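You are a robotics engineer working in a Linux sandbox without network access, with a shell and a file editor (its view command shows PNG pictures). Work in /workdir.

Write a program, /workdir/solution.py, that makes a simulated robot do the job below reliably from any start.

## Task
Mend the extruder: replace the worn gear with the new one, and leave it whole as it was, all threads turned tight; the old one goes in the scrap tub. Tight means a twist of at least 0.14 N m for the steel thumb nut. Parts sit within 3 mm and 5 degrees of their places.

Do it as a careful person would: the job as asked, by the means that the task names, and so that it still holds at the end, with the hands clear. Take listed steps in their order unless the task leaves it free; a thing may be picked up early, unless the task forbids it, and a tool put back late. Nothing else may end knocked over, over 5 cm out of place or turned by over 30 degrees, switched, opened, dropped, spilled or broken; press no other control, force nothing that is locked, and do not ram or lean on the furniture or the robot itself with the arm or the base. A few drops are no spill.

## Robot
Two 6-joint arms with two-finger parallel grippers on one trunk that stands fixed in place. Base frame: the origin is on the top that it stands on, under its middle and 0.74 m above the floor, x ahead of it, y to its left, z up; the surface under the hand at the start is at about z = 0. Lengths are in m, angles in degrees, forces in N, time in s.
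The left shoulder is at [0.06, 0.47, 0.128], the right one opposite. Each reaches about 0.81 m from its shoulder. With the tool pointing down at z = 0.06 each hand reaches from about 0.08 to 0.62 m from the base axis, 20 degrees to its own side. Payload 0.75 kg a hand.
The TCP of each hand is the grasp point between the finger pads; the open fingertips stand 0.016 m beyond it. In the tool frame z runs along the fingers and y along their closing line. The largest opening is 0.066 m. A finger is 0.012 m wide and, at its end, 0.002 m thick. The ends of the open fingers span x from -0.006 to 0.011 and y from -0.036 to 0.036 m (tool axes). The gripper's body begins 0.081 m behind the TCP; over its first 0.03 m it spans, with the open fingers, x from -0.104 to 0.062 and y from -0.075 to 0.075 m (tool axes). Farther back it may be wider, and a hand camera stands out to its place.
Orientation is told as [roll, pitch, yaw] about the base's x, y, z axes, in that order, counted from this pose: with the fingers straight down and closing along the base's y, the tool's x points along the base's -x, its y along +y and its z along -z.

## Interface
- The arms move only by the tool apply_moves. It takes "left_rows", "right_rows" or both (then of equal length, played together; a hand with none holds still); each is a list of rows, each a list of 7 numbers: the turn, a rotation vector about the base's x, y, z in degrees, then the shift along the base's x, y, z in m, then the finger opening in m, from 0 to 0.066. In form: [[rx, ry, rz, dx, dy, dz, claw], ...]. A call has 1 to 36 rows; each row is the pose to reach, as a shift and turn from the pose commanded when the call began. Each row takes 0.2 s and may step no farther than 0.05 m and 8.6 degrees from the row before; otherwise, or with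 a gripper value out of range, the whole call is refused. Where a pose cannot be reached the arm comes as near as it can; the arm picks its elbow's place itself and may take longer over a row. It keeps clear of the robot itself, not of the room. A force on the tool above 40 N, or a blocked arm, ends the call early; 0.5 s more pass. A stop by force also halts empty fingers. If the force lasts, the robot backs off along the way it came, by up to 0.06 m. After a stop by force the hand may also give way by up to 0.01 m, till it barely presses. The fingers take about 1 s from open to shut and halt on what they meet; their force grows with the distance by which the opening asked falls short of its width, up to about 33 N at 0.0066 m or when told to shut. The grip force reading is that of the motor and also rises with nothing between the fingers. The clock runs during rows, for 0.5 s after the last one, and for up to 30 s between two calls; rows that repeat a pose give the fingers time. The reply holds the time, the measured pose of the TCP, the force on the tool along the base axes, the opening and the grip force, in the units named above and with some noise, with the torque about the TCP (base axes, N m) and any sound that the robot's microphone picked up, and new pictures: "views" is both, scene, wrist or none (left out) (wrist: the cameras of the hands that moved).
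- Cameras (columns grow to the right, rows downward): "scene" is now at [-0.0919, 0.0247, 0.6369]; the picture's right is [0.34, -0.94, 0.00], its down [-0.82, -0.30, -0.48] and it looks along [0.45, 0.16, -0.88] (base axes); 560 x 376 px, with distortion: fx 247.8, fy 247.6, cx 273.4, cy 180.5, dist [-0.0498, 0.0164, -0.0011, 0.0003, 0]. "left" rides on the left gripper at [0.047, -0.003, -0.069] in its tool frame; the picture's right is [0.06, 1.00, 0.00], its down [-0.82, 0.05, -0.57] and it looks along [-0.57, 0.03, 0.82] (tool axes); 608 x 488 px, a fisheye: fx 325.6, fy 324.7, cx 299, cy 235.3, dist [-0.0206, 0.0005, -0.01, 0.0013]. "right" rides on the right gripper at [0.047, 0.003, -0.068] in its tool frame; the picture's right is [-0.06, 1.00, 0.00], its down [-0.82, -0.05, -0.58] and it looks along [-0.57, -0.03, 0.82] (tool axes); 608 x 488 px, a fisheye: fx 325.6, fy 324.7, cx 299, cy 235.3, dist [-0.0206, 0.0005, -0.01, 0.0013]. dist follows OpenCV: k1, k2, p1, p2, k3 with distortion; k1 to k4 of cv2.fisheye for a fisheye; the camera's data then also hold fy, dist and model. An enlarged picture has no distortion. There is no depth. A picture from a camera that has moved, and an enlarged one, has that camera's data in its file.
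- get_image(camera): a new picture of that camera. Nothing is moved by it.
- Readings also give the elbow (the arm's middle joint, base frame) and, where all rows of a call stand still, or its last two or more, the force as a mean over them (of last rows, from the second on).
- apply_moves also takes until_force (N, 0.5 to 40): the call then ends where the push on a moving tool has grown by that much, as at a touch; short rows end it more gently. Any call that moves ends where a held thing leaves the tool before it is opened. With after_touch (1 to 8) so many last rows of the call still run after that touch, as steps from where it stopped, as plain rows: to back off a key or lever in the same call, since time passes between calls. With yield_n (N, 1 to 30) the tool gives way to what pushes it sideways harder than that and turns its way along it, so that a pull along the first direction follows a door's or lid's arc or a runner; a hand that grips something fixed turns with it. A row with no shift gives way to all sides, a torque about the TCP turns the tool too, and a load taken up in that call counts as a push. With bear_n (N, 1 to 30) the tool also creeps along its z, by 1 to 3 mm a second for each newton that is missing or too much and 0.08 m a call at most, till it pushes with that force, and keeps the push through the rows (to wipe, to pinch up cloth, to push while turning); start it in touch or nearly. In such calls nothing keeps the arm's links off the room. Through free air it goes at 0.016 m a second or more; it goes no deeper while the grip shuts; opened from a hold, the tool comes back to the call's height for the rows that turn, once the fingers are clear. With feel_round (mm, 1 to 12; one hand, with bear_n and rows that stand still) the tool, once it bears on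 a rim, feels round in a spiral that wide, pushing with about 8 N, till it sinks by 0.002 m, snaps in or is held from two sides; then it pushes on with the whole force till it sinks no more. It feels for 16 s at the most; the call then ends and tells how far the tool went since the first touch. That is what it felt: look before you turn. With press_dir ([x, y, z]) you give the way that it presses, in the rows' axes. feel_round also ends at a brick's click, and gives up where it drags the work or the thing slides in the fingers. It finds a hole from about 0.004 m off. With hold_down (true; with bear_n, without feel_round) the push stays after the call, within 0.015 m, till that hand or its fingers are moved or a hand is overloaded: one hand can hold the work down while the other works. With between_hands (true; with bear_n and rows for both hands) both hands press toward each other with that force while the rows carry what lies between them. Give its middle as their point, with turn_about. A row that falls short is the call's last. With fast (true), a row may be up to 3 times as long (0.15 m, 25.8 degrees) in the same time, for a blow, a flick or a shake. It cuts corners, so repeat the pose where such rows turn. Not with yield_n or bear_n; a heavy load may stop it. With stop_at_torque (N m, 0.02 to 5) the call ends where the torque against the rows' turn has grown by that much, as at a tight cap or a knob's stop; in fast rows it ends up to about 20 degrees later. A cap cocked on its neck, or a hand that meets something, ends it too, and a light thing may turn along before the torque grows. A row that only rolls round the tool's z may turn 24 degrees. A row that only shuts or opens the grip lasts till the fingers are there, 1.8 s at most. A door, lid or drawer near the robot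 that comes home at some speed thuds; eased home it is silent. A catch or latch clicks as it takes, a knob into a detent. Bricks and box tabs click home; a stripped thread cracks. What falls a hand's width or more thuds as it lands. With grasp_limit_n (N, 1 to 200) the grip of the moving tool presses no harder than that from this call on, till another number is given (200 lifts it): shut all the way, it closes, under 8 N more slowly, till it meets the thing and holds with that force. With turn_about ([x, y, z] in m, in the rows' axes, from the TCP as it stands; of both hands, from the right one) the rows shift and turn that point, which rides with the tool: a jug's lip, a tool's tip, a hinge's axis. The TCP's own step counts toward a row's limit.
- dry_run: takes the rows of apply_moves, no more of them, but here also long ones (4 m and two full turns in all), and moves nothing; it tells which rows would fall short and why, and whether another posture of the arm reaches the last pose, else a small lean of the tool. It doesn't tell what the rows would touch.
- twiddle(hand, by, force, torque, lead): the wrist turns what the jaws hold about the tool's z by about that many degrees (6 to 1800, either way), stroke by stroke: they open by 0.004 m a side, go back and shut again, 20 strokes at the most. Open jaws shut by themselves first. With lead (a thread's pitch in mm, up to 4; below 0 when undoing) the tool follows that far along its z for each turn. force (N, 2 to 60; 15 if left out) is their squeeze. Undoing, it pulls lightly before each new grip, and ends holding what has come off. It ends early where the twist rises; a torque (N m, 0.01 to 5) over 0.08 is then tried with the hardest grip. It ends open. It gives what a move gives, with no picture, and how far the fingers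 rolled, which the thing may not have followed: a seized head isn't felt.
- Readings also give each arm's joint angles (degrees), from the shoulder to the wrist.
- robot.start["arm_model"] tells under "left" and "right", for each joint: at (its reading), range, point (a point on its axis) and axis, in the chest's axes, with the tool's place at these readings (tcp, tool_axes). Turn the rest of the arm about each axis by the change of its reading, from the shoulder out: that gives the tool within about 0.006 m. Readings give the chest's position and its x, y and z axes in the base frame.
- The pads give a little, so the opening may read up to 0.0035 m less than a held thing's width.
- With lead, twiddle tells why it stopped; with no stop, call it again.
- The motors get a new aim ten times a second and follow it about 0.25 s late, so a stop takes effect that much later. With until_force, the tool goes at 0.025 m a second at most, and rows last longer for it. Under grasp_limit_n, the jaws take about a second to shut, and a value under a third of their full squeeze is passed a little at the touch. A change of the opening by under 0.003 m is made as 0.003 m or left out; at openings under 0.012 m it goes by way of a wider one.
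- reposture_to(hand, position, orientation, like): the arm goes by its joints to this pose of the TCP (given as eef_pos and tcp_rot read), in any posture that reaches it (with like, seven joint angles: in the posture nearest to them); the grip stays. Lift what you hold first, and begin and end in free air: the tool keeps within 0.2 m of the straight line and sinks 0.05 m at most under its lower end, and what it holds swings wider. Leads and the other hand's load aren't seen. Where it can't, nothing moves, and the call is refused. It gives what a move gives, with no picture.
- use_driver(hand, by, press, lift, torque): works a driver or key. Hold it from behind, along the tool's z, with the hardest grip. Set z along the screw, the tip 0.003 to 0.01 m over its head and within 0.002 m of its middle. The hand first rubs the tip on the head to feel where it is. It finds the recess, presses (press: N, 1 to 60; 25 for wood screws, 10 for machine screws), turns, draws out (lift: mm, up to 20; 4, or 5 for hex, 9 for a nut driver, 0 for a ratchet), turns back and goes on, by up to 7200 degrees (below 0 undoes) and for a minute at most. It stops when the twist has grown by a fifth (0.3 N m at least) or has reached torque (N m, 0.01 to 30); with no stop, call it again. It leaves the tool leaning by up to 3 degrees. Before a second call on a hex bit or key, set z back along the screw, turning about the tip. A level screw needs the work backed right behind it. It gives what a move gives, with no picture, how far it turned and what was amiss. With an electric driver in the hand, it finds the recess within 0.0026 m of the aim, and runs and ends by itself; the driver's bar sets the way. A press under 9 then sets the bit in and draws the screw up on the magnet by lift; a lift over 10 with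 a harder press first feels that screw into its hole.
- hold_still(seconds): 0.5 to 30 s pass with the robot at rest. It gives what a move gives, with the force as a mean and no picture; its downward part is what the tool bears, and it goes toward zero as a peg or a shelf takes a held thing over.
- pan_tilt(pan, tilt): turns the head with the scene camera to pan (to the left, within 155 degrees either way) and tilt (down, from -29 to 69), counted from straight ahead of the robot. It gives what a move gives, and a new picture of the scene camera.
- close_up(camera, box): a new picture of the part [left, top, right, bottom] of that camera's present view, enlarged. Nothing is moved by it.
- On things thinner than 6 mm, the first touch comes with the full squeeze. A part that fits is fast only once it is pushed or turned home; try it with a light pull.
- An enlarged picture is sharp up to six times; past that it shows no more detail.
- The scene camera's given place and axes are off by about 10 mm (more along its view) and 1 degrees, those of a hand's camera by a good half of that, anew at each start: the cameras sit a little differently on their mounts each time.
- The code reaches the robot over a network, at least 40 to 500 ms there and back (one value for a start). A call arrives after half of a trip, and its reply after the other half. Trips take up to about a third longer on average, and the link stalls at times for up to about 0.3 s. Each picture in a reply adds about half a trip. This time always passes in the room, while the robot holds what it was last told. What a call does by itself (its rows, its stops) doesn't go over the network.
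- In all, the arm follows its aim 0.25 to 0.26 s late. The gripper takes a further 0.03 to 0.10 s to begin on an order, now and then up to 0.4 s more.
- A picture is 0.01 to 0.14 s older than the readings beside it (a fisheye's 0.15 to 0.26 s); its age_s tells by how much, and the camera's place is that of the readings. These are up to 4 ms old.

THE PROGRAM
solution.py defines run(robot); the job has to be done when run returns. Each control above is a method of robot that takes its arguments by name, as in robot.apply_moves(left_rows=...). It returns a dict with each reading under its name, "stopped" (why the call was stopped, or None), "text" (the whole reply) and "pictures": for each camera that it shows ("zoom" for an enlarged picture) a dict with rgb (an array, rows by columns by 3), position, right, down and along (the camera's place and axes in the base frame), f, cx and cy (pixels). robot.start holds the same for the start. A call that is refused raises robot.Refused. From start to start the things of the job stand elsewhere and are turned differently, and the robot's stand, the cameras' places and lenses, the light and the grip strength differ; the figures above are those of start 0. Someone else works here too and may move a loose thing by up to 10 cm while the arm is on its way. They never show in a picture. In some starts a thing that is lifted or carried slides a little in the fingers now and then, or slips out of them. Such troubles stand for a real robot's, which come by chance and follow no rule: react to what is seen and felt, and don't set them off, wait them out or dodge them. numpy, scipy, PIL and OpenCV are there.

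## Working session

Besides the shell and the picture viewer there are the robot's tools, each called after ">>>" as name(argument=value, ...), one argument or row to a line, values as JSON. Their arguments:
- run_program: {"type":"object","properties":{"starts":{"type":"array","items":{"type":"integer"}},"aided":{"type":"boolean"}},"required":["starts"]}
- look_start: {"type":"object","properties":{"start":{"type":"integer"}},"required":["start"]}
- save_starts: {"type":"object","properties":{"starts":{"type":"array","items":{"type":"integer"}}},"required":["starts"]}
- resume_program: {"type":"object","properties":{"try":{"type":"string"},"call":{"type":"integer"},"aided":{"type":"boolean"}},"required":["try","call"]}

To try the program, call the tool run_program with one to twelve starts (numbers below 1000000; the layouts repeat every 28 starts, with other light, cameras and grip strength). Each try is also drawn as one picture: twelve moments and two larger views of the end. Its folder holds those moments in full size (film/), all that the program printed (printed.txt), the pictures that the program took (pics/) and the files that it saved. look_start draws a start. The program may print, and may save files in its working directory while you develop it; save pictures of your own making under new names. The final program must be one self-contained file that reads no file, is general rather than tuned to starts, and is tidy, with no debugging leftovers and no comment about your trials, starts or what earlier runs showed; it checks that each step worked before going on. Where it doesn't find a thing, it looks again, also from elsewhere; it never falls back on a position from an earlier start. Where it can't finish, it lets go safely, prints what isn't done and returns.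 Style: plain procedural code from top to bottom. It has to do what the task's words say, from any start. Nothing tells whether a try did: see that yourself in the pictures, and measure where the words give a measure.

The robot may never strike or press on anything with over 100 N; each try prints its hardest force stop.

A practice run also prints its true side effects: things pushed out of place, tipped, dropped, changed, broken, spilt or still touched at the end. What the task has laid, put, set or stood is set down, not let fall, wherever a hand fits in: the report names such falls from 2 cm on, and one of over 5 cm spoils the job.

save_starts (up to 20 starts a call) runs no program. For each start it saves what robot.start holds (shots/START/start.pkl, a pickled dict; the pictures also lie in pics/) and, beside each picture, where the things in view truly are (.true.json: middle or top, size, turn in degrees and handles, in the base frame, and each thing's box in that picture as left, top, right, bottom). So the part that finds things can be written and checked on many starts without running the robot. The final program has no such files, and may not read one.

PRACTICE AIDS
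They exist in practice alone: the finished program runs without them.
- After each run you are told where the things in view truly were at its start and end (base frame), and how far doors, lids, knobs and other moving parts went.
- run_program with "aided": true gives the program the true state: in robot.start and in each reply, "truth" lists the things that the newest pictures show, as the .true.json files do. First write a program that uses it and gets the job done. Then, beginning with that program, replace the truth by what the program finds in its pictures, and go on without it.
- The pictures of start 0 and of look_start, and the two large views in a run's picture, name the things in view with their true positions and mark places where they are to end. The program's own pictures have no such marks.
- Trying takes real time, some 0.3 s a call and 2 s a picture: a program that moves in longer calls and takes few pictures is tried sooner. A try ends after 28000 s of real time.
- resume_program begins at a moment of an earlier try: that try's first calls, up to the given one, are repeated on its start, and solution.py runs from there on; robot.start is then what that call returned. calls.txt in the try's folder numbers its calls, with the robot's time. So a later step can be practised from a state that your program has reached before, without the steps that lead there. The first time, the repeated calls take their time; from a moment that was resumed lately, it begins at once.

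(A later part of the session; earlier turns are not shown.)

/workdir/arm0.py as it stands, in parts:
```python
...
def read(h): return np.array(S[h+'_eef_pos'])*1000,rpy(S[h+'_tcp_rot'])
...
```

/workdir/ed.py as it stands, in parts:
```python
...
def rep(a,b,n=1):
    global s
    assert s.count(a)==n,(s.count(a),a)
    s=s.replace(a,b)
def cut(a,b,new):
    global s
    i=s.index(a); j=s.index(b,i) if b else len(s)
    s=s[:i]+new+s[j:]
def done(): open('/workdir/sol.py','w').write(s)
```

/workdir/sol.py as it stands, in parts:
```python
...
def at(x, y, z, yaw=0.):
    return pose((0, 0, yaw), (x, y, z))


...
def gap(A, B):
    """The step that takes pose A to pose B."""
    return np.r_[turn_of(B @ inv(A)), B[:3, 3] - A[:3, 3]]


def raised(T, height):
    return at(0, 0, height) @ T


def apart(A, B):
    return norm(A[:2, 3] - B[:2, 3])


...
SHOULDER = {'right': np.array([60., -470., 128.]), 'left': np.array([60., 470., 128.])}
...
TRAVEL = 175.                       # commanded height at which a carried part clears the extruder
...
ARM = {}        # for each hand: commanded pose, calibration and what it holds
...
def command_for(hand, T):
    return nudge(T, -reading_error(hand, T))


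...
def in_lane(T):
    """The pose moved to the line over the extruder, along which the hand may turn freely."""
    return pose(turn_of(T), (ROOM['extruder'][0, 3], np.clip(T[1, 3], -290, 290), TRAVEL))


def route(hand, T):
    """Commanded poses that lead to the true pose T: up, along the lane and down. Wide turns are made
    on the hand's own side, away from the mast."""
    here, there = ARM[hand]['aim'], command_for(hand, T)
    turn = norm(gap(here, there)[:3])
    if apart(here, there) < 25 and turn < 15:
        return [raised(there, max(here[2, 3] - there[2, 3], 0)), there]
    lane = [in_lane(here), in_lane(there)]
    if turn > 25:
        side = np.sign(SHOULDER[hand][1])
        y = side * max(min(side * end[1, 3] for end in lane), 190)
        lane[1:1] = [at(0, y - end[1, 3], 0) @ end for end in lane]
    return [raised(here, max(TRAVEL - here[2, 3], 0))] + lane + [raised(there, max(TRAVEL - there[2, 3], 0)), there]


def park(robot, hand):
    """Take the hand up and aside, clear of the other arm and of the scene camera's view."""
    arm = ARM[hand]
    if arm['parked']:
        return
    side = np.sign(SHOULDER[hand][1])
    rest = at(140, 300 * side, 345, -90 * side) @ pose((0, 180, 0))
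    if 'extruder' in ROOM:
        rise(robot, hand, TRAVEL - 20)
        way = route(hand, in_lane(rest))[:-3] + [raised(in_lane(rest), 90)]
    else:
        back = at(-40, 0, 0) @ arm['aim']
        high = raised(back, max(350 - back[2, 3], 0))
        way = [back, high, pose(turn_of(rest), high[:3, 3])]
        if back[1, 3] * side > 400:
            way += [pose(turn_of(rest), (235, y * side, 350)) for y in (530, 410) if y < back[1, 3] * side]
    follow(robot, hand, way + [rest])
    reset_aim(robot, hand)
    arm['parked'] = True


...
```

```bash
cd /workdir && sed -n 720,1030p sol.py
```

```text
    arm, model = ARM[hand], extruder_model()
    span = range(-8, 9, 2) if arm['sighted'] else range(-40, 41, 2)
    T = best_shift(pic, model, ROOM['extruder'], lattice(span, span, (0,)))
    T = fit(pic, model, T, (5, 10), (20, 14, 10), 6)[0]
    T, count, share = fit(pic, model, T, (5, 10), (10, 6, 3, 3), 5)
    true = ROOM['extruder'] @ inv(T) @ tool(hand)
    log('bearings', hand, count, round(share, 2), 'change', gap(tool(hand), true).round(2))  #D
    keep('bearings', pic, model, T)  #D
    if count < 110 or share < .5:
        arm['sighted'] = False
        raise RuntimeError('the %s hand does not see the extruder well' % hand)
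    error = gap(measured(hand), true)
    arm['error'] = np.r_[carry(at(0, 0, 0, -heading(hand, true)), error[:3]), error[3:]]
    arm['sighted'] = True
    pic['eye'] = tool(hand) @ arm['mount']


def get_acquainted(robot, hand):
    """Before a hand works, it looks at the extruder."""
    arm = ARM[hand]
    if arm['sighted'] and arm['mount known']:
        return
    side = np.sign(SHOULDER[hand][1])
    for x, y in ((0, 40), (-20, 60), (15, 20), (0, 90)):
        point = carry(ROOM['extruder'], (x, y * side, 150))
        travel(robot, hand, stance(point, -90 * side, leans_for(hand, point)[0]))
        if not arm['holds']:
            fingers(robot, hand, 30)
        try:
            take_bearings(hand_picture(robot, hand), hand)
        except RuntimeError:
            continue
        if arm['mount known']:
            return
    raise RuntimeError('the %s hand cannot find the extruder' % hand)


def look_at(robot, hand, part):
    """Find the part with the hand's camera, near where it is thought to be."""
    pic, guess = hand_picture(robot, hand), PLACE[part]
    if part in MOUNTED:
        take_bearings(pic, hand)
        heights = range(-6, 7, 2) if SHAPE[part] is NUT else (0, 3)
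        T = confirm(pic, part, [raised(guess, z) for z in heights], (.5, 2))
    else:
        slack = (3, 5) if part == 'bridge' else (1, 5)
        T = confirm(pic, part, [guess], slack)
        if T is None or apart(T, guess) > 3:
            T = confirm(pic, part, [guess] + guesses_for([pic], part, around(guess, 110), guess[2, 3], .5), slack)
    log('look', part, brief(T), truth(part))  #D
    if T is None:
        del PLACE[part]
        raise RuntimeError('the %s is not where it was' % part)
    keep('part', pic, SHAPE[part]['model'], T)  #D
    PLACE[part] = T
    return T


def look_in_hand(robot, hand):
    """Measure how the part lies in the fingers."""
    arm = ARM[hand]
    pic, part = hand_picture(robot, hand), arm['holds']
    guess = tool(hand) @ arm['grip']
    T = confirm(pic, part, [guess], (3, 3))
    if T is None or norm(gap(guess, T)[3:]) > 1.5:
        shifts = lattice((-6, -3, 0, 3, 6), (0,), (-3, 0, 3, 6))
        T = confirm(pic, part, [tool(hand) @ at(*shift) @ arm['grip'] for shift in shifts], (6, 4))
    if T is None:
        raise RuntimeError('the %s does not lie well in the fingers' % part)
    log('in hand', part, gap(guess, T).round(2), brief(T), truth(part))  #D
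    keep('held', pic, SHAPE[part]['model'], T)  #D
    arm['grip'] = inv(tool(hand)) @ T


def find_extruder(robot):
    """Find the extruder with the scene camera, and correct that camera's pose by it."""
    for pan in (0, 12, -12):
        shot = robot.pan_tilt(pan=pan, tilt=68)['pictures']['scene']
        ROOM['head'] = {'eye': camera_pose(shot), 'size': shot['rgb'].shape[1::-1],
                        'f': shot['f'], 'cx': shot['cx'], 'cy': shot['cy']}
        ROOM['scene error'] = np.eye(4)
        wide = scene_picture(robot, (-50, 250, -280, 280), 100)
        for bridge in sorted(patches([wide], 'orange', BENCH, 90, 1200), key=lambda T: T[0, 3]):
            pic = scene_picture(robot, around(bridge, 90), 100)
            span = range(-20, 21, 2)
            T = best_shift(pic, extruder_model(), raised(bridge, -90), lattice(span, span, (0,)))
            T, count, share = fit(pic, extruder_model(), T, (1, 12), (14, 10, 6, 3, 3))
            log('extruder', brief(T), count, round(share, 2))  #D
            keep('extruder', pic, extruder_model(), T)  #D
            if count > 120 and share > .55:
                ROOM['extruder'] = at(T[0, 3], T[1, 3], 0, yaw_of(T))
                ROOM['scene error'] = ROOM['extruder'] @ inv(T)
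                return
    raise RuntimeError('the extruder was not found')


def find_leaflet(points, wood):
    """The leaflet stands behind the extruder and leans back. Its foot is where the bare bench ends."""
    x, y = points[:, 0, 0], points[0, :, 1]
    covered = ~wood & (cv2.blur(wood.astype('f4'), (1, 30), anchor=(0, 0)) < .2)
    covered[x < ROOM['extruder'][0, 3] + 52] = False
    foot = np.where(covered.any(0), x[covered.argmax(0)], np.inf)
    lines = [(start, slope) for start in np.arange(140, 250, 2.) for slope in np.arange(-.3, .3, .01)]
    start, slope = max(lines, key=lambda line: (abs(foot - line[0] - line[1] * y) < 3).sum())
    on_it = y[abs(foot - start - slope * y) < 4]
    ROOM.pop('leaflet', None)
    if len(on_it) > 60:
        middle = max(y, key=lambda c: (abs(on_it - c) < 210).sum() - .1 * abs(on_it.mean() - c))
        front = at(start + slope * middle, middle, 0, -np.degrees(np.arctan(slope)))
        ROOM['leaflet'] = (front @ pose((0, 15, 0)) @ at(40, 0, 147), (40, 212, 147))
        log('leaflet', brief(front @ at(77, 0, 0)), len(on_it), truth('leaflet'))  #D


def survey(robot):
    """With the hands out of the way, find the tub, the leaflet and the free bench. Gives the pictures."""
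    for hand in ARM:
        park(robot, hand)
    pics = [scene_picture(robot, BENCH[:2] + span) for span in ((BENCH[2], 10), (-10, BENCH[3]))]
    for tub in patches(pics, 'red', BENCH, 30, 4000)[:1]:
        ROOM['tub'] = tub
        log('tub', brief(tub), truth('scrap tub'))  #D
    points = plane(BENCH, 0, 2.)
    image = top_view(pics, points)[0]
    wood = cv2.medianBlur((likeness('wood', image) > .5).astype('u1'), 3) > 0
    find_leaflet(points, wood)
    ROOM['bench'] = (points, wood)
    keep_map(image, wood)  #D
    return pics


def view_pin(robot, part):
    """Hold the right hand over the part's pin, with the fingers open."""
    get_acquainted(robot, 'right')
    travel(robot, 'right', stance(grip_point(part, seat_of(part, SEAT[part][2] + 21)), 90))
    fingers(robot, 'right', SHAPE[part]['width'] + 10)


def search(robot, part):
    """Find a part whose place is not known: on its pin if it was there last, else with the scene
    camera, and else with the hands' cameras."""
    if part in MOUNTED:
        view_pin(robot, part)
        guesses = [seat_of(part, z) for z in np.arange(SEAT[part][1] - 6, SEAT[part][2], 3)]
        T = confirm(hand_picture(robot, 'right'), part, guesses, (2, 2))
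        if T is not None and apart(T, seat_of(part)) < 5:
            PLACE[part] = T
            return
        MOUNTED.remove(part)
    pics = survey(robot)
    for guess in guesses_for(pics, part, BENCH, 0, .8):
        pic = scene_picture(robot, around(guess, 80 if part == 'bridge' else 45), 30)
        T = confirm(pic, part, [guess], (3, 3) if part == 'bridge' else (1, 3))
        if T is not None and -15 < T[2, 3] < 22:
            ray = T[:3, 3] - pic['eye'][:3, 3]
            PLACE[part] = at(*-ray * T[2, 3] / ray[2]) @ T
            log('search', part, brief(T), brief(PLACE[part]), truth(part))  #D
            return
    for hand in ARM:
        get_acquainted(robot, hand)
        side = np.sign(SHOULDER[hand][1])
        for y in (40, 120, 200, 280):
            for x in (90, 0):
                view = stance((x, y * side, TRAVEL - 12), -90 * side)
                if passable(robot, hand, route(hand, view)):
                    travel(robot, hand, view)
                    pic = hand_picture(robot, hand)
                    T = confirm(pic, part, guesses_for([pic], part, around(view, 130), 0, .5), (3, 5))
                    if T is not None and -8 < T[2, 3] < 12:
                        PLACE[part] = T
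                        return
    raise RuntimeError('the %s was not found' % part)


# ---------------------------------------------------------------------------- handling parts

def grip_point(part, T, lean=0.):
    return carry(T, (0, 0, SHAPE[part]['grip'] + .08 * abs(lean)))


def plan_grip(robot, part, goal=None):
    """The hand and tool pose to pick the part up with, such that the hand can take it on to the goal."""
    T, options = PLACE[part], []
    for hand in ARM:
        if part == 'bridge':
            yaws = [yaw_of(T) + facing(hand)]
        else:
            yaws = [facing(hand)] if part in MOUNTED else range(0, 360, 10)
        options += [(.3 * abs(lean) + 2 * (hand == 'left'), hand, stance(grip_point(part, T, lean), yaw, lean))
                    for lean in (LEANS if goal is None else leans_for(hand, grip_point(part, goal)))
                    for yaw in yaws]
    return choose(robot, options, part)


def pick_up(robot, hand, part, grip):
    arm, planned, shape = ARM[hand], PLACE[part], SHAPE[part]
    get_acquainted(robot, hand)
    travel(robot, hand, raised(grip, 45))
    fingers(robot, hand, shape['width'] + 12)
    offset = inv(at(*planned[:3, 3], yaw_of(planned) * (part == 'bridge'))) @ grip
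    for tries in (1, 4):
        T = look_at(robot, hand, part)
        turn = wrap(yaw_of(T) - yaw_of(planned)) if part == 'bridge' else 0
        if apart(T, planned) > 20 or abs(turn) > 10:
            raise RuntimeError('the %s has been moved' % part)
        grip = at(*T[:3, 3], yaw_of(T) * (part == 'bridge')) @ offset
        approach(robot, hand, raised(grip, 12), 1.2, tries=tries)
    if lower(robot, hand, grip[2, 3] + .5, stride=5) and tool(hand)[2, 3] > grip[2, 3] + 3:
        raise RuntimeError('the fingers met something on the way to the %s' % part)
    fingers(robot, hand, 0)
    log('gripped', part, opening(hand), gap(grip, tool(hand)).round(1), NOW[hand + '_gripper_force'])  #D
    if not -3.5 < opening(hand) - shape['width'] < 1.5:
        raise RuntimeError('the fingers missed the %s' % part)
    arm['holds'], arm['grip'] = part, inv(tool(hand)) @ PLACE.pop(part)
    if part in MOUNTED:
        MOUNTED.remove(part)
        rise(robot, hand, tool(hand)[2, 3] + SEAT[part][2] - T[2, 3] + 5, 5)
    else:
        rise(robot, hand, tool(hand)[2, 3] + 20, 8)


def upright(hand, target, yaw):
    """The tool pose, at about this yaw, at which the held part stands upright at the target."""
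    grip = ARM[hand]['grip']
    if ARM[hand]['holds'] == 'bridge':
        return target @ inv(grip)
    start = stance((0, 0, 0), yaw)
    axis = (start @ grip)[:3, 2]
    across = np.cross(axis, (0, 0, 1))
    T = pose(across / (norm(across) + 1e-9) * np.degrees(np.arccos(min(axis[2], 1.)))) @ start
    return at(*(target[:3, 3] - (T @ grip)[:3, 3])) @ T


def let_go(robot, hand):
    """Open the fingers and draw them up off the part."""
    arm = ARM[hand]
    part = arm['holds']
    send(robot, hand, [raised(arm['aim'], 4)])
    PLACE[part], arm['holds'] = tool(hand) @ arm['grip'], None
    fingers(robot, hand, SHAPE[part]['width'] + 12)
    rise(robot, hand, tool(hand)[2, 3] + 25, 8)


def free_spots(part, near, reserved=()):
    """Poses on the bench with room for the part and the fingers, with their drawbacks, best first."""
    points, wood = ROOM['bench']
    free = wood.copy()
    for other, T in [item for item in PLACE.items() if item[0] not in MOUNTED] + list(reserved):
        free &= (abs(carry(inv(T), points)[..., :2]) > SHAPE[other]['half'][:2]).any(2)
    free &= (points[..., 0] > -70) & (points[..., 0] < 200)
    room = 2 * cv2.distanceTransform(free.astype('u1'), cv2.DIST_L2, 5)
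    if part == 'bridge':
        room = cv2.erode(room, np.ones((1, 51)))
    else:
        room = room - SHAPE[part]['half'][0] + 9
    drawback = .1 * norm(points[..., :2] - near, axis=2) - np.minimum(room, 29)
    for post in ((0, 0), (0, -470)):
        drawback += .25 * np.maximum(195 - norm(points[..., :2] - post, axis=2), 0)
    cells = np.argwhere((room > 22)[::5, ::5]) * 5
    return sorted(((drawback[i, j], at(*points[i, j])) for i, j in cells), key=lambda spot: spot[0])


def put_down(robot, hand, targets, ignored=None):
    """Set the held part down at the best of the targets (drawback, pose)."""
    arm = ARM[hand]
    part = arm['holds']
    holds = [upright(hand, np.eye(4), yaw) for yaw in ((0,) if part == 'bridge' else range(0, 360, 30))]
    options = [(drawback, hand, target @ T) for drawback, target in targets for T in holds]
    _, T = choose(robot, [option for option in options if within_reach(hand, option[2], 10)][:400], ignored)
    floor = (T @ arm['grip'])[2, 3]
    travel(robot, hand, raised(T, 40))
    lower(robot, hand, floor + 1, arm['grip'], 6, 12)
    height = (tool(hand) @ arm['grip'])[2, 3] - floor
    log('put', part, round(height, 1), truth(part))  #D
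    if height > (15 if ignored else 9):
        ROOM.pop('bench')
        raise RuntimeError('something is in the way of the %s' % part)
    let_go(robot, hand)
    look_at(robot, hand, part)


def lay_aside(robot, hand):
    """Set what the hand holds on the bench, where it is easy to take on from."""
    part = ARM[hand]['holds']
    if 'bench' not in ROOM:
        survey(robot)
    reserved = []
    for other in sorted(MOUNTED & {'bridge', 'bearing'}, reverse=True):
        reserved += [(other, T) for _, T in free_spots(other, HANDY, reserved)[:1]]
    near = (ROOM['extruder'] + ROOM['tub'])[:2, 3] / 2 if part == 'worn gear' and 'tub' in ROOM else HANDY
    put_down(robot, hand, free_spots(part, near, reserved))


def move_aside(robot, part):
    hand, grip = plan_grip(robot, part)
    pick_up(robot, hand, part, grip)
    lay_aside(robot, hand)


def plan_transfer(robot, part, goal):
    """A grip that takes the part to the goal. Where there is none, the part is first moved to a better place."""
    try:
        return plan_grip(robot, part, goal)
    except RuntimeError:
        move_aside(robot, part)
        return plan_grip(robot, part, goal)


def in_tub(part):
    return (abs(carry(inv(ROOM['tub']), PLACE[part][:3, 3])[:2]) < (22, 37)).all()
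```

```bash
cd /workdir && sed -n 1030,1310p sol.py; cat dev.py; cat mk.py
```

```text
def scrap(robot, part):
    survey(robot)
    if 'tub' not in ROOM:
        raise RuntimeError('the scrap tub was not found')
    if not in_tub(part):
        floor = raised(ROOM['tub'], -26)
        hand, grip = plan_transfer(robot, part, floor)
        pick_up(robot, hand, part, grip)
        put_down(robot, hand, [(abs(y) / 3, floor @ at(0, y, 0)) for y in (0, -15, 15)], 'tub')
        survey(robot)
    if not in_tub(part):
        raise RuntimeError('the %s is not in the tub' % part)


def sight_pin(robot, hand, part, lean):
    """A held part hides its pin. So the empty hand first takes its bearings from where it will be."""
    get_acquainted(robot, hand)
    T = stance(grip_point(part, seat_of(part, SEAT[part][2] + 12)), facing(hand), lean)
    travel(robot, hand, raised(T, 20))
    fingers(robot, hand, 40)
    approach(robot, hand, T, 1, tries=1)
    take_bearings(hand_picture(robot, hand), hand)


def mount(robot, part):
    """Thread the part onto its pin and let it down to its seat."""
    _, rest, tip = SEAT[part]
    hand, grip = plan_transfer(robot, part, seat_of(part))
    sight_pin(robot, hand, part, np.copysign(tilt_of(grip), -grip[2, 0]))
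    pick_up(robot, hand, part, grip)
    arm, yaw = ARM[hand], facing(hand)
    travel(robot, hand, upright(hand, seat_of(part, tip + 30), yaw))
    for attempt in range(8):
        approach(robot, hand, upright(hand, seat_of(part, tip + 15), yaw), 1, tries=1)
        look_in_hand(robot, hand)
        aside = carry(at(0, 0, 0, 137.5 * attempt), (.7 * (attempt > 1), 0, 0))
        target = upright(hand, at(*aside) @ seat_of(part, tip + 3), yaw)
        approach(robot, hand, target, .5, arm['grip'], 8)
        threaded = not lower(robot, hand, tip - 4, arm['grip'], 1.5, push=14)
        log('thread', part, attempt, threaded, truth(part))  #D
        if threaded:
            break
    else:
        raise RuntimeError('the %s does not go onto its pin' % part)
    for turn in (4, -8, 6, 0):
        lower(robot, hand, rest + 1, arm['grip'], 4, 2, 10)
        height = (tool(hand) @ arm['grip'])[2, 3] - rest
        log('seat', part, round(height, 1), truth(part))  #D
        if height < 2.5 or not turn:
            break
        follow(robot, hand, [nudge(arm['aim'], np.array([0, 0, turn * (part != 'bridge'), 0, 0, 5]))])
    if height > 2.5:
        raise RuntimeError('the %s does not go down' % part)
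    let_go(robot, hand)
    MOUNTED.add(part)
    miss = gap(seat_of(part), look_at(robot, hand, part))
    if norm(miss[3:5]) > 2.5 or abs(miss[5]) > 2:
        raise RuntimeError('the %s does not sit right' % part)


# ---------------------------------------------------------------------------- turning the nuts

def nut_height(robot, nut):
    """Look at the nut on its stud. Gives the height of its underside."""
    view_pin(robot, nut)
    return look_at(robot, 'right', nut)[2, 3]


def straddle(robot, nut, offset):
    """Put the open fingers round the nut, its axis so far from the tool's."""
    T = stance(grip_point(nut, seat_of(nut, PLACE[nut][2, 3])), 90) @ at(PAD[0] - offset, 0, 0)
    approach(robot, 'right', raised(T, 12), 1., tries=4)
    if lower(robot, 'right', T[2, 3] + 1, stride=5):
        raise RuntimeError('the fingers met something on the way to the %s' % nut)


def twist(robot, nut, degrees):
    """One slow stroke with the nut in the middle of the pads. Gives the twist that is left at its end."""
    straddle(robot, nut, PAD[0])
    fingers(robot, 'right', 0)
    axis = ARM['right']['aim'] @ at(PAD[0], 0, 0)
    send(robot, 'right', [axis @ at(0, 0, -2 * s, -degrees * s) @ at(-PAD[0], 0, 0)
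                          for s in np.linspace(0, 1, 15)])
    torque = abs(NOW['right_moment'][2])
    log('twist', nut, degrees, torque, gap(measured('right'), ARM['right']['aim'])[2].round(1), opening('right'), truth(nut))  #D
    leave_nut(robot)
    return torque


def leave_nut(robot):
    fingers(robot, 'right', 28)
    rise(robot, 'right', tool('right')[2, 3] + 15)
    reset_aim(robot, 'right')


def stroke_range(robot, nut):
    """The widest range of the wrist's roll over the nut, either side of 0, that is clear of the
    leaflet and of the robot itself."""
    centre = stance(grip_point(nut, seat_of(nut, NUT_DOWN)), 90) @ at(PAD[0], 0, 0)
    boxes = [ROOM['leaflet']] if 'leaflet' in ROOM else []
    ends = []
    for way in (-1, 1):
        angle = 30
        for wider in range(45, 151, 15):
            T = centre @ at(0, 0, 0, -way * wider)
            if clearance(T, boxes) < 10 or not passable(robot, 'right', tour('right', T, 8)):
                break
            angle = wider
        ends.append(way * angle)
    log('range', ends)  #D
    return ends


def rolled(hub, start, end):
    return [hub @ at(0, 0, 0, -angle) for angle in np.linspace(start, end, int(abs(end - start) / 22) + 2)]


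def spin(robot, nut, turns, torque):
    """Turn the nut stroke by stroke, counterclockwise for turns above 0, or until the torque is met."""
    arm = ARM['right']
    way = int(np.sign(turns))
    start, end = stroke_range(robot, nut)[::way]
    height, left = PLACE[nut][2, 3], 360 * abs(turns)
    straddle(robot, nut, 0)
    hub = at(-.4, 1.5, 4) @ arm['aim']
    while left > 20:
        send(robot, 'right', [arm['aim']] + rolled(hub, wrap(yaw_of(arm['aim']) - yaw_of(hub)), start), 28)
        miss = carry(seat_of(nut, height), (0, 0, NUT['grip'] + PAD[2])) - tool('right')[:3, 3]
        if norm(miss[:2]) > 5 or tool('right')[2, 3] < NUT_DOWN + 16.5:
            raise RuntimeError('the fingers have drifted off the %s' % nut)
        hub = at(*np.clip(.5 * miss, -2, 2)) @ hub
        stroke = min(abs(end - start), left)
        ended = send(robot, 'right', rolled(hub, start, start + way * stroke), 0, torque)
        log('  stroke', -miss.round(1), (tool('right')[:3, 3] - seat_of(nut)[:3, 3])[:2].round(1), opening('right'), ended, truth(nut))  #D
        height = np.clip(height + PITCH * way * stroke / 360, NUT_DOWN, NUT_LOOSE)
        left = 0 if ended or opening('right') < 13 else left - stroke
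    PLACE[nut] = seat_of(nut, height)
    leave_nut(robot)


def unscrew(robot, nut):
    """Turn the nut until it has left the thread and only rests on the stud."""
    height = nut_height(robot, nut)
    for _ in range(4):
        if height < NUT_DOWN + 2:
            twist(robot, nut, 70)
        spin(robot, nut, max((NUT_LOOSE - height) / PITCH + .3, .6), .3)
        height = nut_height(robot, nut)
        if height > NUT_LOOSE - 1:
            return
    raise RuntimeError('the %s does not come loose' % nut)


def screw_on(robot, nut):
    """Put the nut on its stud and run it down to the bridge."""
    if nut not in MOUNTED:
        mount(robot, nut)
    for _ in range(4):
        height = nut_height(robot, nut)
        if height < NUT_DOWN + 1.7:
            return
        spin(robot, nut, -(height - NUT_DOWN) / PITCH - 1.5, .12)
    raise RuntimeError('the %s does not run down' % nut)


def tighten(robot, nut):
    """Twist the nut until the fingers slip on it, again and again. The reading is rough, so the
    nut counts as tight only when several strokes have ended at the full twist."""
    twists = TWISTS.setdefault(nut, [])
    nut_height(robot, nut)
    while len(twists) < 26:
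        twists.append(twist(robot, nut, -60 - 10 * (len(twists) % 4)))
        firm = np.flatnonzero(np.array(twists) >= TIGHT)
        if len(firm) >= 3 and len(twists) - firm[0] >= 6:
            return
    raise RuntimeError('the %s does not get tight' % nut)


# ---------------------------------------------------------------------------- the job

def look_over(robot, _):
    """Find the extruder, with its parts in their places, and the new gear."""
    for hand in ARM:
        park(robot, hand)
    MOUNTED.update(set(SHAPE) - {'new gear'})
    find_extruder(robot)
    for part in MOUNTED:
        PLACE[part] = seat_of(part, NUT_DOWN if SHAPE[part] is NUT else None)
    search(robot, 'new gear')


def take_off(robot, part):
    if part in MOUNTED:
        if SHAPE[part] is NUT:
            unscrew(robot, part)
        move_aside(robot, part)


def recover(robot):
    """After a mishap: note what has left the fingers, lift the hands, and set down what they still hold."""
    for hand, arm in ARM.items():
        if arm['parked']:
            continue
        fingers(robot, hand, arm['width'])
        part = arm['holds']
        if part and opening(hand) < SHAPE[part]['width'] - 4:
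            arm['holds'] = None
            if apart(tool(hand), seat_of(part)) < 20:
                MOUNTED.add(part)
        if not arm['holds']:
            fingers(robot, hand, max(opening(hand), 30))
        height = max(TRAVEL - arm['aim'][2, 3], 20)
        for x, y, _ in [(0, 0, 0)] + list(ring(30, 0)[::6]):
            way = [at(x, y, z) @ arm['aim'] for z in (min(height, 40), height)]
            if passable(robot, hand, way):
                follow(robot, hand, way, 8)
                break
        reset_aim(robot, hand)
    for hand, arm in ARM.items():
        if arm['holds']:
            lay_aside(robot, hand)


def withdraw(robot, _):
    recover(robot)
    for hand in ARM:
        park(robot, hand)


def persist(robot, action, thing):
    """Do one step of the job, and begin it anew after a mishap. Tells whether it was done."""
    stage(robot, action, thing)  #D
    for attempt in range(8):
        try:
            if attempt:
                recover(robot)
            if thing in SHAPE and thing not in PLACE:
                search(robot, thing)
            action(robot, thing)
            return True
        except (RuntimeError, robot.Refused) as trouble:
            log('TROUBLE', action.__name__, thing, trouble, truth(thing))  #D
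            reason = str(trouble)
            if 'choice' in ROOM:
                ROOM['mishaps'].append(ROOM.pop('choice'))
    print('Gave up: %s.' % reason)
    return False


STEPS = [(look_over, 'bench'),
         (take_off, 'right nut'), (take_off, 'left nut'), (take_off, 'bridge'), (take_off, 'bearing'),
         (scrap, 'worn gear'), (mount, 'new gear'), (mount, 'bearing'), (mount, 'bridge'),
         (screw_on, 'right nut'), (screw_on, 'left nut'), (tighten, 'right nut'), (tighten, 'left nut')]


def run(robot):
    for store in (NOW, ARM, ROOM, PLACE, MOUNTED, TWISTS):
        store.clear()
    NOW.update(robot.start)
    ROOM['mishaps'] = []
    for hand in SHOULDER:
        ARM[hand] = {'aim': measured(hand), 'width': min(opening(hand), 66.), 'error': np.zeros(6),
                     'mount': inv(measured(hand)) @ camera_pose(robot.start['pictures'][hand]),
                     'mount known': False, 'sighted': False, 'parked': False, 'holds': None}
    undone = []
    for action, thing in STEPS:
        blocked = any(failed is not tighten for failed, _ in undone)
        if blocked or not persist(robot, action, thing):
            undone.append((action, thing))
    persist(robot, withdraw, 'hands')
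    for action, thing in undone:
        print('Not done: %s the %s.' % (action.__name__.replace('_', ' '), thing))
    if not undone:
        print('The gear is replaced and both nuts are tight.')


# ============================ dev hooks
import pickle, time, traceback, builtins, copy
np.set_printoptions(suppress=True, linewidth=200)
DEV = {'calls': 0, 'truth': {}, 'n': 0, 't0': time.time(), 'stage': 0, 'save': True}
def log(*a):
    if DEV.get('stdout'): return builtins.print(*a)
    with open('log.txt', 'a') as f: builtins.print('%d %.0f' % (DEV['calls'], NOW.get('clock', 0)), *a, file=f)
def brief(T):
    return None if T is None else '(%.1f %.1f %.1f y%.1f t%.1f)' % (*T[:3, 3], yaw_of(T), tilt_of(T))
def truth(part):
    key = 'nut' if 'nut' in part else part
    ts = [t for n, l in DEV['truth'].items() if key in n for t in l]
    return 'T' + ' '.join('(%d %d %d y%s t%s)' % (*[round(1000 * v) for v in t.get('centre', t.get('top'))], t.get('yaw'), t.get('tilt')) for t in ts) if ts else ''
def drawn(pic, model, T, scale=1):
    im = cv2.resize(pic['rgb'].astype('u1'), None, fx=scale, fy=scale, interpolation=cv2.INTER_CUBIC)
    for kind, points, normals, where in outlines(pic, model, T, 4):
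        e, tr = find_edges(pic, kind, where, normals, 3)
        for a, b, t in zip(where, e, tr):
            u = ((a + .5) * scale - .5).round().astype(int)
            cv2.circle(im, tuple(map(int, u)), scale // 2, (0, 255, 0) if t > .3 and norm(a - b) < 1.3 else (255, 0, 255) if t > .3 else (255, 0, 0), -1)
    return im
def keep(name, pic, model=None, T=None):
    if not DEV['save']: return
    base = 'k%04d_%s' % (DEV['calls'], name)
    if model is None:
        pickle.dump(({**pic, 'rgb': cv2.imencode('.png', pic['rgb'].astype('u1'))[1], 'hidden': cv2.imencode('.png', pic['hidden'])[1]}, state()), open(base + '.pkl', 'wb'))
    else:
        cv2.imwrite(base + '.jpg', drawn(pic, model, T)[..., ::-1], [cv2.IMWRITE_JPEG_QUALITY, 92])
def load(f):
    pic, st = pickle.load(open(f, 'rb'))
    pic['rgb'] = cv2.imdecode(pic['rgb'], -1).astype('f4'); pic['hidden'] = cv2.imdecode(pic['hidden'], -1)
    restore(st)
    return pic
def keep_map(image, wood):
    if DEV['save']: cv2.imwrite('k%04d_map.jpg' % DEV['calls'], np.vstack([image, image * np.where(wood, .3, 1)[..., None]])[::-1, ::-1, ::-1].astype('u1'))
def state(full=False):
    return {'NOW': {k: v for k, v in NOW.items() if k not in ('pictures', 'arm_model')}, 'ARM': ARM, 'PLACE': PLACE, 'MOUNTED': MOUNTED,
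            'ROOM': {k: v for k, v in ROOM.items() if full or k != 'bench'}, 'calls': DEV['calls']}
def restore(st):
    for n in ('NOW', 'ARM', 'PLACE', 'MOUNTED', 'ROOM'):
        globals()[n].clear(); globals()[n].update(st[n])
    DEV['calls'] = st['calls']
def stage(robot, action, part):
    log('==== STAGE', action.__name__, part, 'real %.0f' % (time.time() - DEV['t0']))
    pickle.dump({**state(True), 'step': STEPS.index((action, part)) if (action, part) in STEPS else None}, open('s%04d.pkl' % DEV['calls'], 'wb'))
class Counted:
    def __init__(self, robot): self.r = robot; self.start = robot.start; self.Refused = robot.Refused; self.note(robot.start)
    def note(self, r):
        new = {}
        for t in r.get('truth', []): new.setdefault(t['name'], []).append(t)
        if new: DEV['truth'] = new
    def __getattr__(self, n):
        def call(**k):
            DEV['calls'] += 1
            r = getattr(self.r, n)(**k); self.note(r)
            extra = [l for l in r['text'].split('\n') if any(w in l for w in ('sound', 'thud', 'click', 'crack', 'heard', 'reach,', 'stopped'))]
            if extra and n != 'dry_run': log('  TEXT', extra)
            return r
        return call
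real_run = run
def run(robot):
    robot = Counted(robot)
    try: main(robot)
    except Exception: log('CRASH', traceback.format_exc()); raise
    log('END real %.0f' % (time.time() - DEV['t0']))
def main(robot): real_run(robot)
def resume(robot, f, last=None):
    st = pickle.load(open('/workdir/runs/' + f, 'rb')); restore(st); NOW.update(robot.start)
    for action, part in STEPS[st['step']:last]: persist(robot, action, part)
import sys,py_compile
s=open('sol.py').read()
if sys.argv[1:]==['final']: s=''.join(l for l in s.splitlines(True) if not l.rstrip().endswith('#D'))
else: s+=open('dev.py').read()+(''.join(a+'\n' for a in sys.argv[1:]))
open('solution.py','w').write(s);py_compile.compile('solution.py',doraise=True)
```

```bash
cd /workdir && python3 - <<'EOF'
exec(open('/workdir/ed.py').read())
cut('def route(hand, T):', 'def park(robot, hand):', '''def along_lane(hand, here, there):
    """Commanded poses in the lane. Wide turns are made on the hand's own side, away from the mast."""
    lane = [in_lane(here), in_lane(there)]
    if norm(gap(here, there)[:3]) > 25:
        side = np.sign(SHOULDER[hand][1])
        y = side * max(min(side * end[1, 3] for end in lane), 190)
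        lane[1:1] = [at(0, y - end[1, 3], 0) @ end for end in lane]
    return lane


def route(hand, T):
    """Commanded poses that lead to the true pose T: up, along the lane and down."""
    here, there = ARM[hand]['aim'], command_for(hand, T)
    if apart(here, there) < 25 and norm(gap(here, there)[:3]) < 15:
        return [raised(there, max(here[2, 3] - there[2, 3], 0)), there]
    up, down = (raised(end, max(TRAVEL - end[2, 3], 0)) for end in (here, there))
    return [up] + along_lane(hand, here, there) + [down, there]


''')
rep("way = route(hand, in_lane(rest))[:-3] + [raised(in_lane(rest), 90)]", "way = along_lane(hand, arm['aim'], rest)[:-1] + [raised(in_lane(rest), 90)]")
done()
EOF
cat ed.py; sed -n '/^def in_lane/,/^def travel/p' sol.py; ls runs/032_start98/*.pkl | grep '/s0'; python3 mk.py "def main(robot): resume(robot,'032_start98/s0506.pkl',None)"; grep -n "STAGE\|TROUBLE" runs/032_start98/log.txt
```

```text
s=open('/workdir/sol.py').read()
def rep(a,b,n=1):
    global s
    assert s.count(a)==n,(s.count(a),a)
    s=s.replace(a,b)
def cut(a,b,new):
    global s
    i=s.index(a); j=s.index(b,i) if b else len(s)
    s=s[:i]+new+s[j:]
def done(): open('/workdir/sol.py','w').write(s)
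def in_lane(T):
    """The pose moved to the line over the extruder, along which the hand may turn freely."""
    return pose(turn_of(T), (ROOM['extruder'][0, 3], np.clip(T[1, 3], -290, 290), TRAVEL))


def along_lane(hand, here, there):
    """Commanded poses in the lane. Wide turns are made on the hand's own side, away from the mast."""
    lane = [in_lane(here), in_lane(there)]
    if norm(gap(here, there)[:3]) > 25:
        side = np.sign(SHOULDER[hand][1])
        y = side * max(min(side * end[1, 3] for end in lane), 190)
        lane[1:1] = [at(0, y - end[1, 3], 0) @ end for end in lane]
    return lane


def route(hand, T):
    """Commanded poses that lead to the true pose T: up, along the lane and down."""
    here, there = ARM[hand]['aim'], command_for(hand, T)
    if apart(here, there) < 25 and norm(gap(here, there)[:3]) < 15:
        return [raised(there, max(here[2, 3] - there[2, 3], 0)), there]
    up, down = (raised(end, max(TRAVEL - end[2, 3], 0)) for end in (here, there))
    return [up] + along_lane(hand, here, there) + [down, there]


def park(robot, hand):
    """Take the hand up and aside, clear of the other arm and of the scene camera's view."""
    arm = ARM[hand]
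    if arm['parked']:
        return
    side = np.sign(SHOULDER[hand][1])
    rest = at(140, 300 * side, 345, -90 * side) @ pose((0, 180, 0))
    if 'extruder' in ROOM:
        rise(robot, hand, TRAVEL - 20)
        way = along_lane(hand, arm['aim'], rest)[:-1] + [raised(in_lane(rest), 90)]
    else:
        back = at(-40, 0, 0) @ arm['aim']
        high = raised(back, max(350 - back[2, 3], 0))
        way = [back, high, pose(turn_of(rest), high[:3, 3])]
        if back[1, 3] * side > 400:
            way += [pose(turn_of(rest), (235, y * side, 350)) for y in (530, 410) if y < back[1, 3] * side]
    follow(robot, hand, way + [rest])
    reset_aim(robot, hand)
    arm['parked'] = True


def travel(robot, hand, T):
runs/032_start98/s0000.pkl
runs/032_start98/s0010.pkl
runs/032_start98/s0099.pkl
runs/032_start98/s0193.pkl
runs/032_start98/s0221.pkl
runs/032_start98/s0250.pkl
runs/032_start98/s0292.pkl
runs/032_start98/s0338.pkl
runs/032_start98/s0378.pkl
runs/032_start98/s0423.pkl
runs/032_start98/s0506.pkl
runs/032_start98/s0744.pkl
1:0 0 ==== STAGE look_over bench real 0
7:10 13 ==== STAGE take_off right nut real 18
87:99 161 ==== STAGE take_off left nut real 149
171:193 329 ==== STAGE take_off bridge real 288
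199:221 370 ==== STAGE take_off bearing real 323
228:250 414 ==== STAGE scrap worn gear real 359
264:292 479 ==== STAGE mount new gear real 408
314:338 550 ==== STAGE mount bearing real 465
352:378 612 ==== STAGE mount bridge real 518
415:423 691 ==== STAGE screw_on right nut real 578
487:506 837 ==== STAGE screw_on left nut real 688
499:517 854 TROUBLE screw_on left nut the left nut is not where it was T(11 -87 6 y-99.0 t0) (95 -174 101 y-41.0 t0)
508:634 901 TROUBLE screw_on left nut the arm fell short T(11 -87 6 y-99.0 t0) (95 -174 101 y-41.0 t0)
511:729 924 TROUBLE screw_on left nut the arm fell short T(11 -87 6 y-99.0 t0) (95 -174 101 y-41.0 t0)
512:732 926 TROUBLE screw_on left nut it found no way there; nothing moved T(11 -87 6 y-99.0 t0) (95 -174 101 y-41.0 t0)
513:735 928 TROUBLE screw_on left nut it found no way there; nothing moved T(11 -87 6 y-99.0 t0) (95 -174 101 y-41.0 t0)
514:738 930 TROUBLE screw_on left nut it found no way there; nothing moved T(11 -87 6 y-99.0 t0) (95 -174 101 y-41.0 t0)
515:741 932 TROUBLE screw_on left nut it found no way there; nothing moved T(11 -87 6 y-99.0 t0) (95 -174 101 y-41.0 t0)
516:744 934 TROUBLE screw_on left nut it found no way there; nothing moved T(11 -87 6 y-99.0 t0) (95 -174 101 y-41.0 t0)
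517:744 934 ==== STAGE withdraw hands real 823
518:747 936 TROUBLE withdraw hands it found no way there; nothing moved 
519:750 938 TROUBLE withdraw hands it found no way there; nothing moved 
520:753 940 TROUBLE withdraw hands it found no way there; nothing moved 
521:756 942 TROUBLE withdraw hands it found no way there; nothing moved 
522:759 944 TROUBLE withdraw hands it found no way there; nothing moved 
523:762 946 TROUBLE withdraw hands it found no way there; nothing moved 
524:765 948 TROUBLE withdraw hands it found no way there; nothing moved 
525:768 949 TROUBLE withdraw hands it found no way there; nothing moved 
```

```bash
cd /workdir && sed -n 487,512p runs/032_start98/log.txt; ls runs | tail -15; ls runs/032_start98 | grep -v '^k0' 
```

```text
506 837 ==== STAGE screw_on left nut real 688
508 837 choose right (-30.5 -138.3 19.2 y120.0 t0.0) roll 15 cost -14.7 8
512 847   approach [ 0.61 -0.11 -0.24 -0.95  0.3  -1.09]
513 847 bearings right 536 0.99 change [-0.02 -0.19  0.21  1.66  0.52  0.36]
517 854   fit left nut (-28.8 -139.2 0.1 y29.4 t0.4) 0 0.0 True
517 854   fit left nut (-28.8 -139.2 0.1 y29.4 t0.4) 0 0.0 True
517 854   fit left nut (32.4 -133.0 2.5 y0.0 t0.1) 31 0.44 True
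517 854   fit left nut (34.0 -125.3 -0.5 y-0.0 t0.2) 26 0.44 True
517 854   fit left nut (34.1 -136.7 -2.2 y0.0 t0.1) 34 0.44 True
517 854   fit left nut (33.8 -143.2 -1.2 y-0.0 t0.1) 27 0.31 True
517 854   fit left nut (32.8 -103.1 -0.6 y0.0 t0.1) 13 0.3 True
517 854 look left nut None T(11 -87 6 y-99.0 t0) (95 -174 101 y-41.0 t0)
517 854 TROUBLE screw_on left nut the left nut is not where it was T(11 -87 6 y-99.0 t0) (95 -174 101 y-41.0 t0)
525 866 tub (76.0 147.5 30.0 y-0.0 t0.0) T(95 150 4 y-90.0 tNone) (95 150 15 y-90.0 t0)
525 866 leaflet (240.0 -104.8 0.0 y-0.6 t0.0) 214 T(255 -100 142 y-91.0 t0)
526 866   fit left nut (-7.3 -87.4 0.7 y-0.0 t0.2) 94 1.0 True
526 866 search left nut (-7.3 -87.4 0.7 y-0.0 t0.2) (-7.2 -87.5 0.0 y-0.0 t0.2) T(11 -87 6 y-99.0 t0) (95 -174 101 y-41.0 t0)
628 866 choose right (-12.4 -93.7 19.0 y-130.0 t30.0) roll 115 cost -2.9 8
631 896   approach [ 0.68 -0.1  -0.39 -0.1   0.24  0.79]
632 896 bearings right 445 0.95 change [ 0.15  0.26 -0.07  0.61  0.57  5.66]
634 898   TEXT ["right hand out of reach, approached as far as the arm can: row 8 (row 8: the arm would meet the robot's body; short by 0.001 m and 3.0 degrees)"]
634 901 TROUBLE screw_on left nut the arm fell short T(11 -87 6 y-99.0 t0) (95 -174 101 y-41.0 t0)
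683 904   TEXT ["right hand out of reach, approached as far as the arm can: row 2 (row 2: the arm would meet the robot's body; short by 0.017 m and 3.0 degrees)"]
729 914   TEXT ["right hand out of reach, approached as far as the arm can: row 2 (row 2: the arm would meet the robot's body; short by 0.016 m and 3.0 degrees)"]
729 924 TROUBLE screw_on left nut the arm fell short T(11 -87 6 y-99.0 t0) (95 -174 101 y-41.0 t0)
732 926 TROUBLE screw_on left nut it found no way there; nothing moved T(11 -87 6 y-99.0 t0) (95 -174 101 y-41.0 t0)
031_start67
031_start68
031_start72
031_start78
032_start103
032_start104
032_start105
032_start107
032_start108
032_start85
032_start86
032_start92
032_start94
032_start98
032_start99
calls.txt
film
film.png
log.txt
pics
printed.txt
s0000.pkl
s0010.pkl
s0099.pkl
s0193.pkl
s0221.pkl
s0250.pkl
s0292.pkl
s0338.pkl
s0378.pkl
s0423.pkl
s0506.pkl
s0744.pkl
solution.py
```

>>> resume_program(
  try="032_start98",
  call=506,
  aided=true,
)

```text
start 98: the program ran to its end; ended at 1309 s after 311 calls; force stops 0; side effects: none; picture: runs/033_start98/film.png
truly, at the start (base frame, m): new gear middle [0.118, -0.259, 0.014], turned -112.0 degrees; gear bridge middle [0.095, -0.12, 0.09], turned -90.0 degrees; steel thumb nut middle [0.095, -0.066, 0.101], turned -90.0 degrees; steel thumb nut middle [0.095, -0.174, 0.101], turned -90.0 degrees; worn gear middle [0.095, -0.128, 0.062], turned -90.0 degrees; scrap tub top [0.095, 0.15, 0.004], turned -90.0 degrees; leaflet middle [0.255, -0.1, 0.142], turned -91.0 degrees; gear holder middle [0.105, -0.31, 0.009], turned -90.0 degrees
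truly, at the end (base frame, m): new gear middle [0.095, -0.128, 0.062], turned -91.0 degrees; gear bridge middle [0.095, -0.12, 0.09], turned -90.0 degrees; steel thumb nut middle [0.095, -0.066, 0.101], turned 72.0 degrees; steel thumb nut middle [0.095, -0.174, 0.101], turned -47.0 degrees; worn gear middle [0.094, 0.148, 0.018], turned -91.0 degrees; scrap tub top [0.095, 0.15, 0.004], turned -90.0 degrees; leaflet middle [0.255, -0.1, 0.142], turned -91.0 degrees; scrap tub middle [0.095, 0.15, 0.015], turned -90.0 degrees; gear holder middle [0.105, -0.31, 0.009], turned -90.0 degrees
```

```bash
cd /workdir && python3 sm.py 033; head -60 runs/033_start98/log.txt | cut -c1-220
```

```text
== 033_start98 817 1309 END real 983 grip ['33.2'] past ['44>51 n7']
  thread 0 seat -0.9 put maxF 5.8
   517 855 TROUBLE screw_on left nut the left nut is not where it was T(11 -87 6 y-99.0 t0) (95 -174 101 y-41.0 t0)
506 837 ==== STAGE screw_on left nut real 659
508 837 choose right (-30.5 -138.3 19.2 y120.0 t0.0) roll 15 cost -14.7 8
512 846   approach [ 0.62 -0.01 -0.24 -0.65  0.2  -1.29]
513 846 bearings right 540 0.99 change [-0.03 -0.09  0.24  1.7   0.46  0.27]
517 855   fit left nut (-28.6 -141.3 -1.0 y29.4 t0.4) 0 0.0 True
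517 855   fit left nut (-28.6 -141.3 -1.0 y29.4 t0.4) 0 0.0 True
517 855   fit left nut (34.0 -131.1 -1.7 y0.0 t0.1) 33 0.38 True
517 855   fit left nut (34.2 -137.2 -1.5 y0.0 t0.2) 43 0.47 True
517 855   fit left nut (33.7 -125.4 -0.9 y-0.0 t0.1) 28 0.37 True
517 855   fit left nut (34.3 -143.2 -1.6 y-0.0 t0.1) 34 0.34 True
517 855   fit left nut (31.6 -107.3 4.5 y-0.0 t0.4) 21 0.4 True
517 855 look left nut None T(11 -87 6 y-99.0 t0) (95 -174 101 y-41.0 t0)
517 855 TROUBLE screw_on left nut the left nut is not where it was T(11 -87 6 y-99.0 t0) (95 -174 101 y-41.0 t0)
526 869 tub (76.0 147.5 30.0 y-0.0 t0.0) T(95 150 4 y-90.0 tNone) (95 150 15 y-90.0 t0)
526 869 leaflet (240.0 -104.8 0.0 y-0.6 t0.0) 214 T(255 -100 142 y-91.0 t0)
527 869   fit left nut (-7.4 -87.4 0.9 y-0.0 t0.2) 94 1.0 True
527 869 search left nut (-7.4 -87.4 0.9 y-0.0 t0.2) (-7.2 -87.5 0.0 y-0.0 t0.2) T(11 -87 6 y-99.0 t0) (95 -174 101 y-41.0 t0)
597 869 choose right (-11.6 -92.7 19.4 y-130.0 t22.0) roll 119 cost -5.2 8
600 893   approach [ 0.4   0.17 -0.21  0.05 -0.45  0.33]
601 893 bearings right 433 0.96 change [ 0.11  0.13 -0.05  0.19  0.23  4.11]
606 906   fit left nut (-7.8 -87.3 2.2 y-0.0 t0.3) 11 0.11 True
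606 906   fit left nut (-7.8 -87.3 2.2 y-0.0 t0.3) 11 0.11 True
606 906   fit left nut (-18.8 -88.1 7.3 y-0.0 t0.3) 97 0.99 True
606 906   fit left nut (26.4 -46.6 -4.7 y0.0 t0.1) 26 0.24 True
606 906   fit left nut (28.0 -99.5 -2.0 y0.0 t0.1) 31 0.31 True
606 906   fit left nut (-19.0 -94.1 1.5 y0.0 t0.1) 25 0.27 True
606 906   fit left nut (41.6 -70.0 -1.1 y0.0 t0.0) 17 0.16 True
606 906 look left nut (-18.8 -88.1 7.3 y-0.0 t0.3) T(11 -87 6 y-99.0 t0) (95 -174 101 y-41.0 t0)
607 909   approach [ 0.49  0.17  0.02 -1.24  1.23 -0.81]
608 909   fit left nut (-19.2 -88.2 5.8 y0.0 t0.6) 124 1.0 True
608 909 look left nut (-19.2 -88.2 5.8 y0.0 t0.6) T(11 -87 6 y-99.0 t0) (95 -174 101 y-41.0 t0)
609 913   approach [ 0.24  0.02 -0.09 -0.79  0.56 -2.35]
610 914   lower [-22.8 -94.1  34.1] [0.2 1.4 0.6] [-0.8, 2.0, 4.5]
611 915   lower [-22.5 -94.2  29.6] [-0.1  1.5  0.1] [-1.4, 0.5, 3.4]
612 916   lower [-22.3 -94.2  26.9] [-0.3  1.5 -0.2] [-1.1, 0.2, 4.2]
613 917   lower [-22.3 -94.4  24.2] [-0.3  1.7  1. ] [-0.3, 0.3, 4.2]
614 918 gripped left nut 16.5 [-0.3 -0.1  0.1  1.5 -1.  -1.2] 33.2
619 935   approach [ 0.68  0.04 -0.6  -1.28 -0.15 -1.73]
620 935   fit left nut (76.7 -66.9 123.0 y-140.6 t1.4) 91 0.87 True
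620 935   fit left nut (77.7 -61.0 121.4 y-139.6 t2.1) 15 0.13 True
620 935   fit left nut (78.4 -61.8 123.2 y-139.2 t1.3) 23 0.2 True
620 935   fit left nut (78.1 -61.9 118.2 y-138.8 t1.3) 16 0.14 True
620 935   fit left nut (77.0 -67.4 115.4 y-137.8 t13.3) 38 0.37 True
620 935   fit left nut (78.0 -62.5 123.9 y-139.3 t2.2) 20 0.17 True
620 935   fit left nut (78.0 -65.4 120.5 y-139.0 t2.2) 16 0.14 True
620 935   fit left nut (76.8 -66.7 122.9 y-142.2 t2.2) 94 0.89 True
620 935   fit left nut (76.7 -66.7 122.9 y-140.8 t2.0) 93 0.88 True
620 935   fit left nut (78.6 -66.1 126.0 y-138.0 t1.4) 16 0.14 True
620 935   fit left nut (76.8 -66.8 123.0 y-142.2 t2.1) 94 0.89 True
620 935   fit left nut (76.8 -66.7 122.9 y-139.6 t2.1) 92 0.87 True
620 935   fit left nut (78.6 -69.7 116.9 y-139.8 t1.0) 13 0.12 True
620 935   fit left nut (76.9 -67.1 123.1 y-140.2 t2.3) 93 0.89 True
620 935   fit left nut (78.0 -69.2 128.6 y-138.9 t2.2) 12 0.1 True
620 935   fit left nut (79.0 -72.1 122.9 y-139.9 t1.0) 21 0.17 True
620 935   fit left nut (77.9 -72.1 119.3 y-139.1 t2.2) 20 0.17 True
620 935   fit left nut (79.0 -72.3 124.5 y-142.4 t1.7) 23 0.18 True
620 935   fit left nut (78.4 -72.9 123.9 y-139.0 t0.9) 21 0.16 True
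620 935   fit left nut (78.5 -72.6 124.9 y-139.3 t1.3) 19 0.15 True
620 935   fit left nut (78.4 -75.2 120.1 y-141.3 t1.6) 13 0.1 True
620 935 in hand left nut [ 2.28 -1.49 -2.68 -1.46  0.61 -0.88] (76.8 -66.7 122.9 y-142.2 t2.2) T(95 -66 129 y124.0 t2) (95 -174 101 y-41.0 t0)
```

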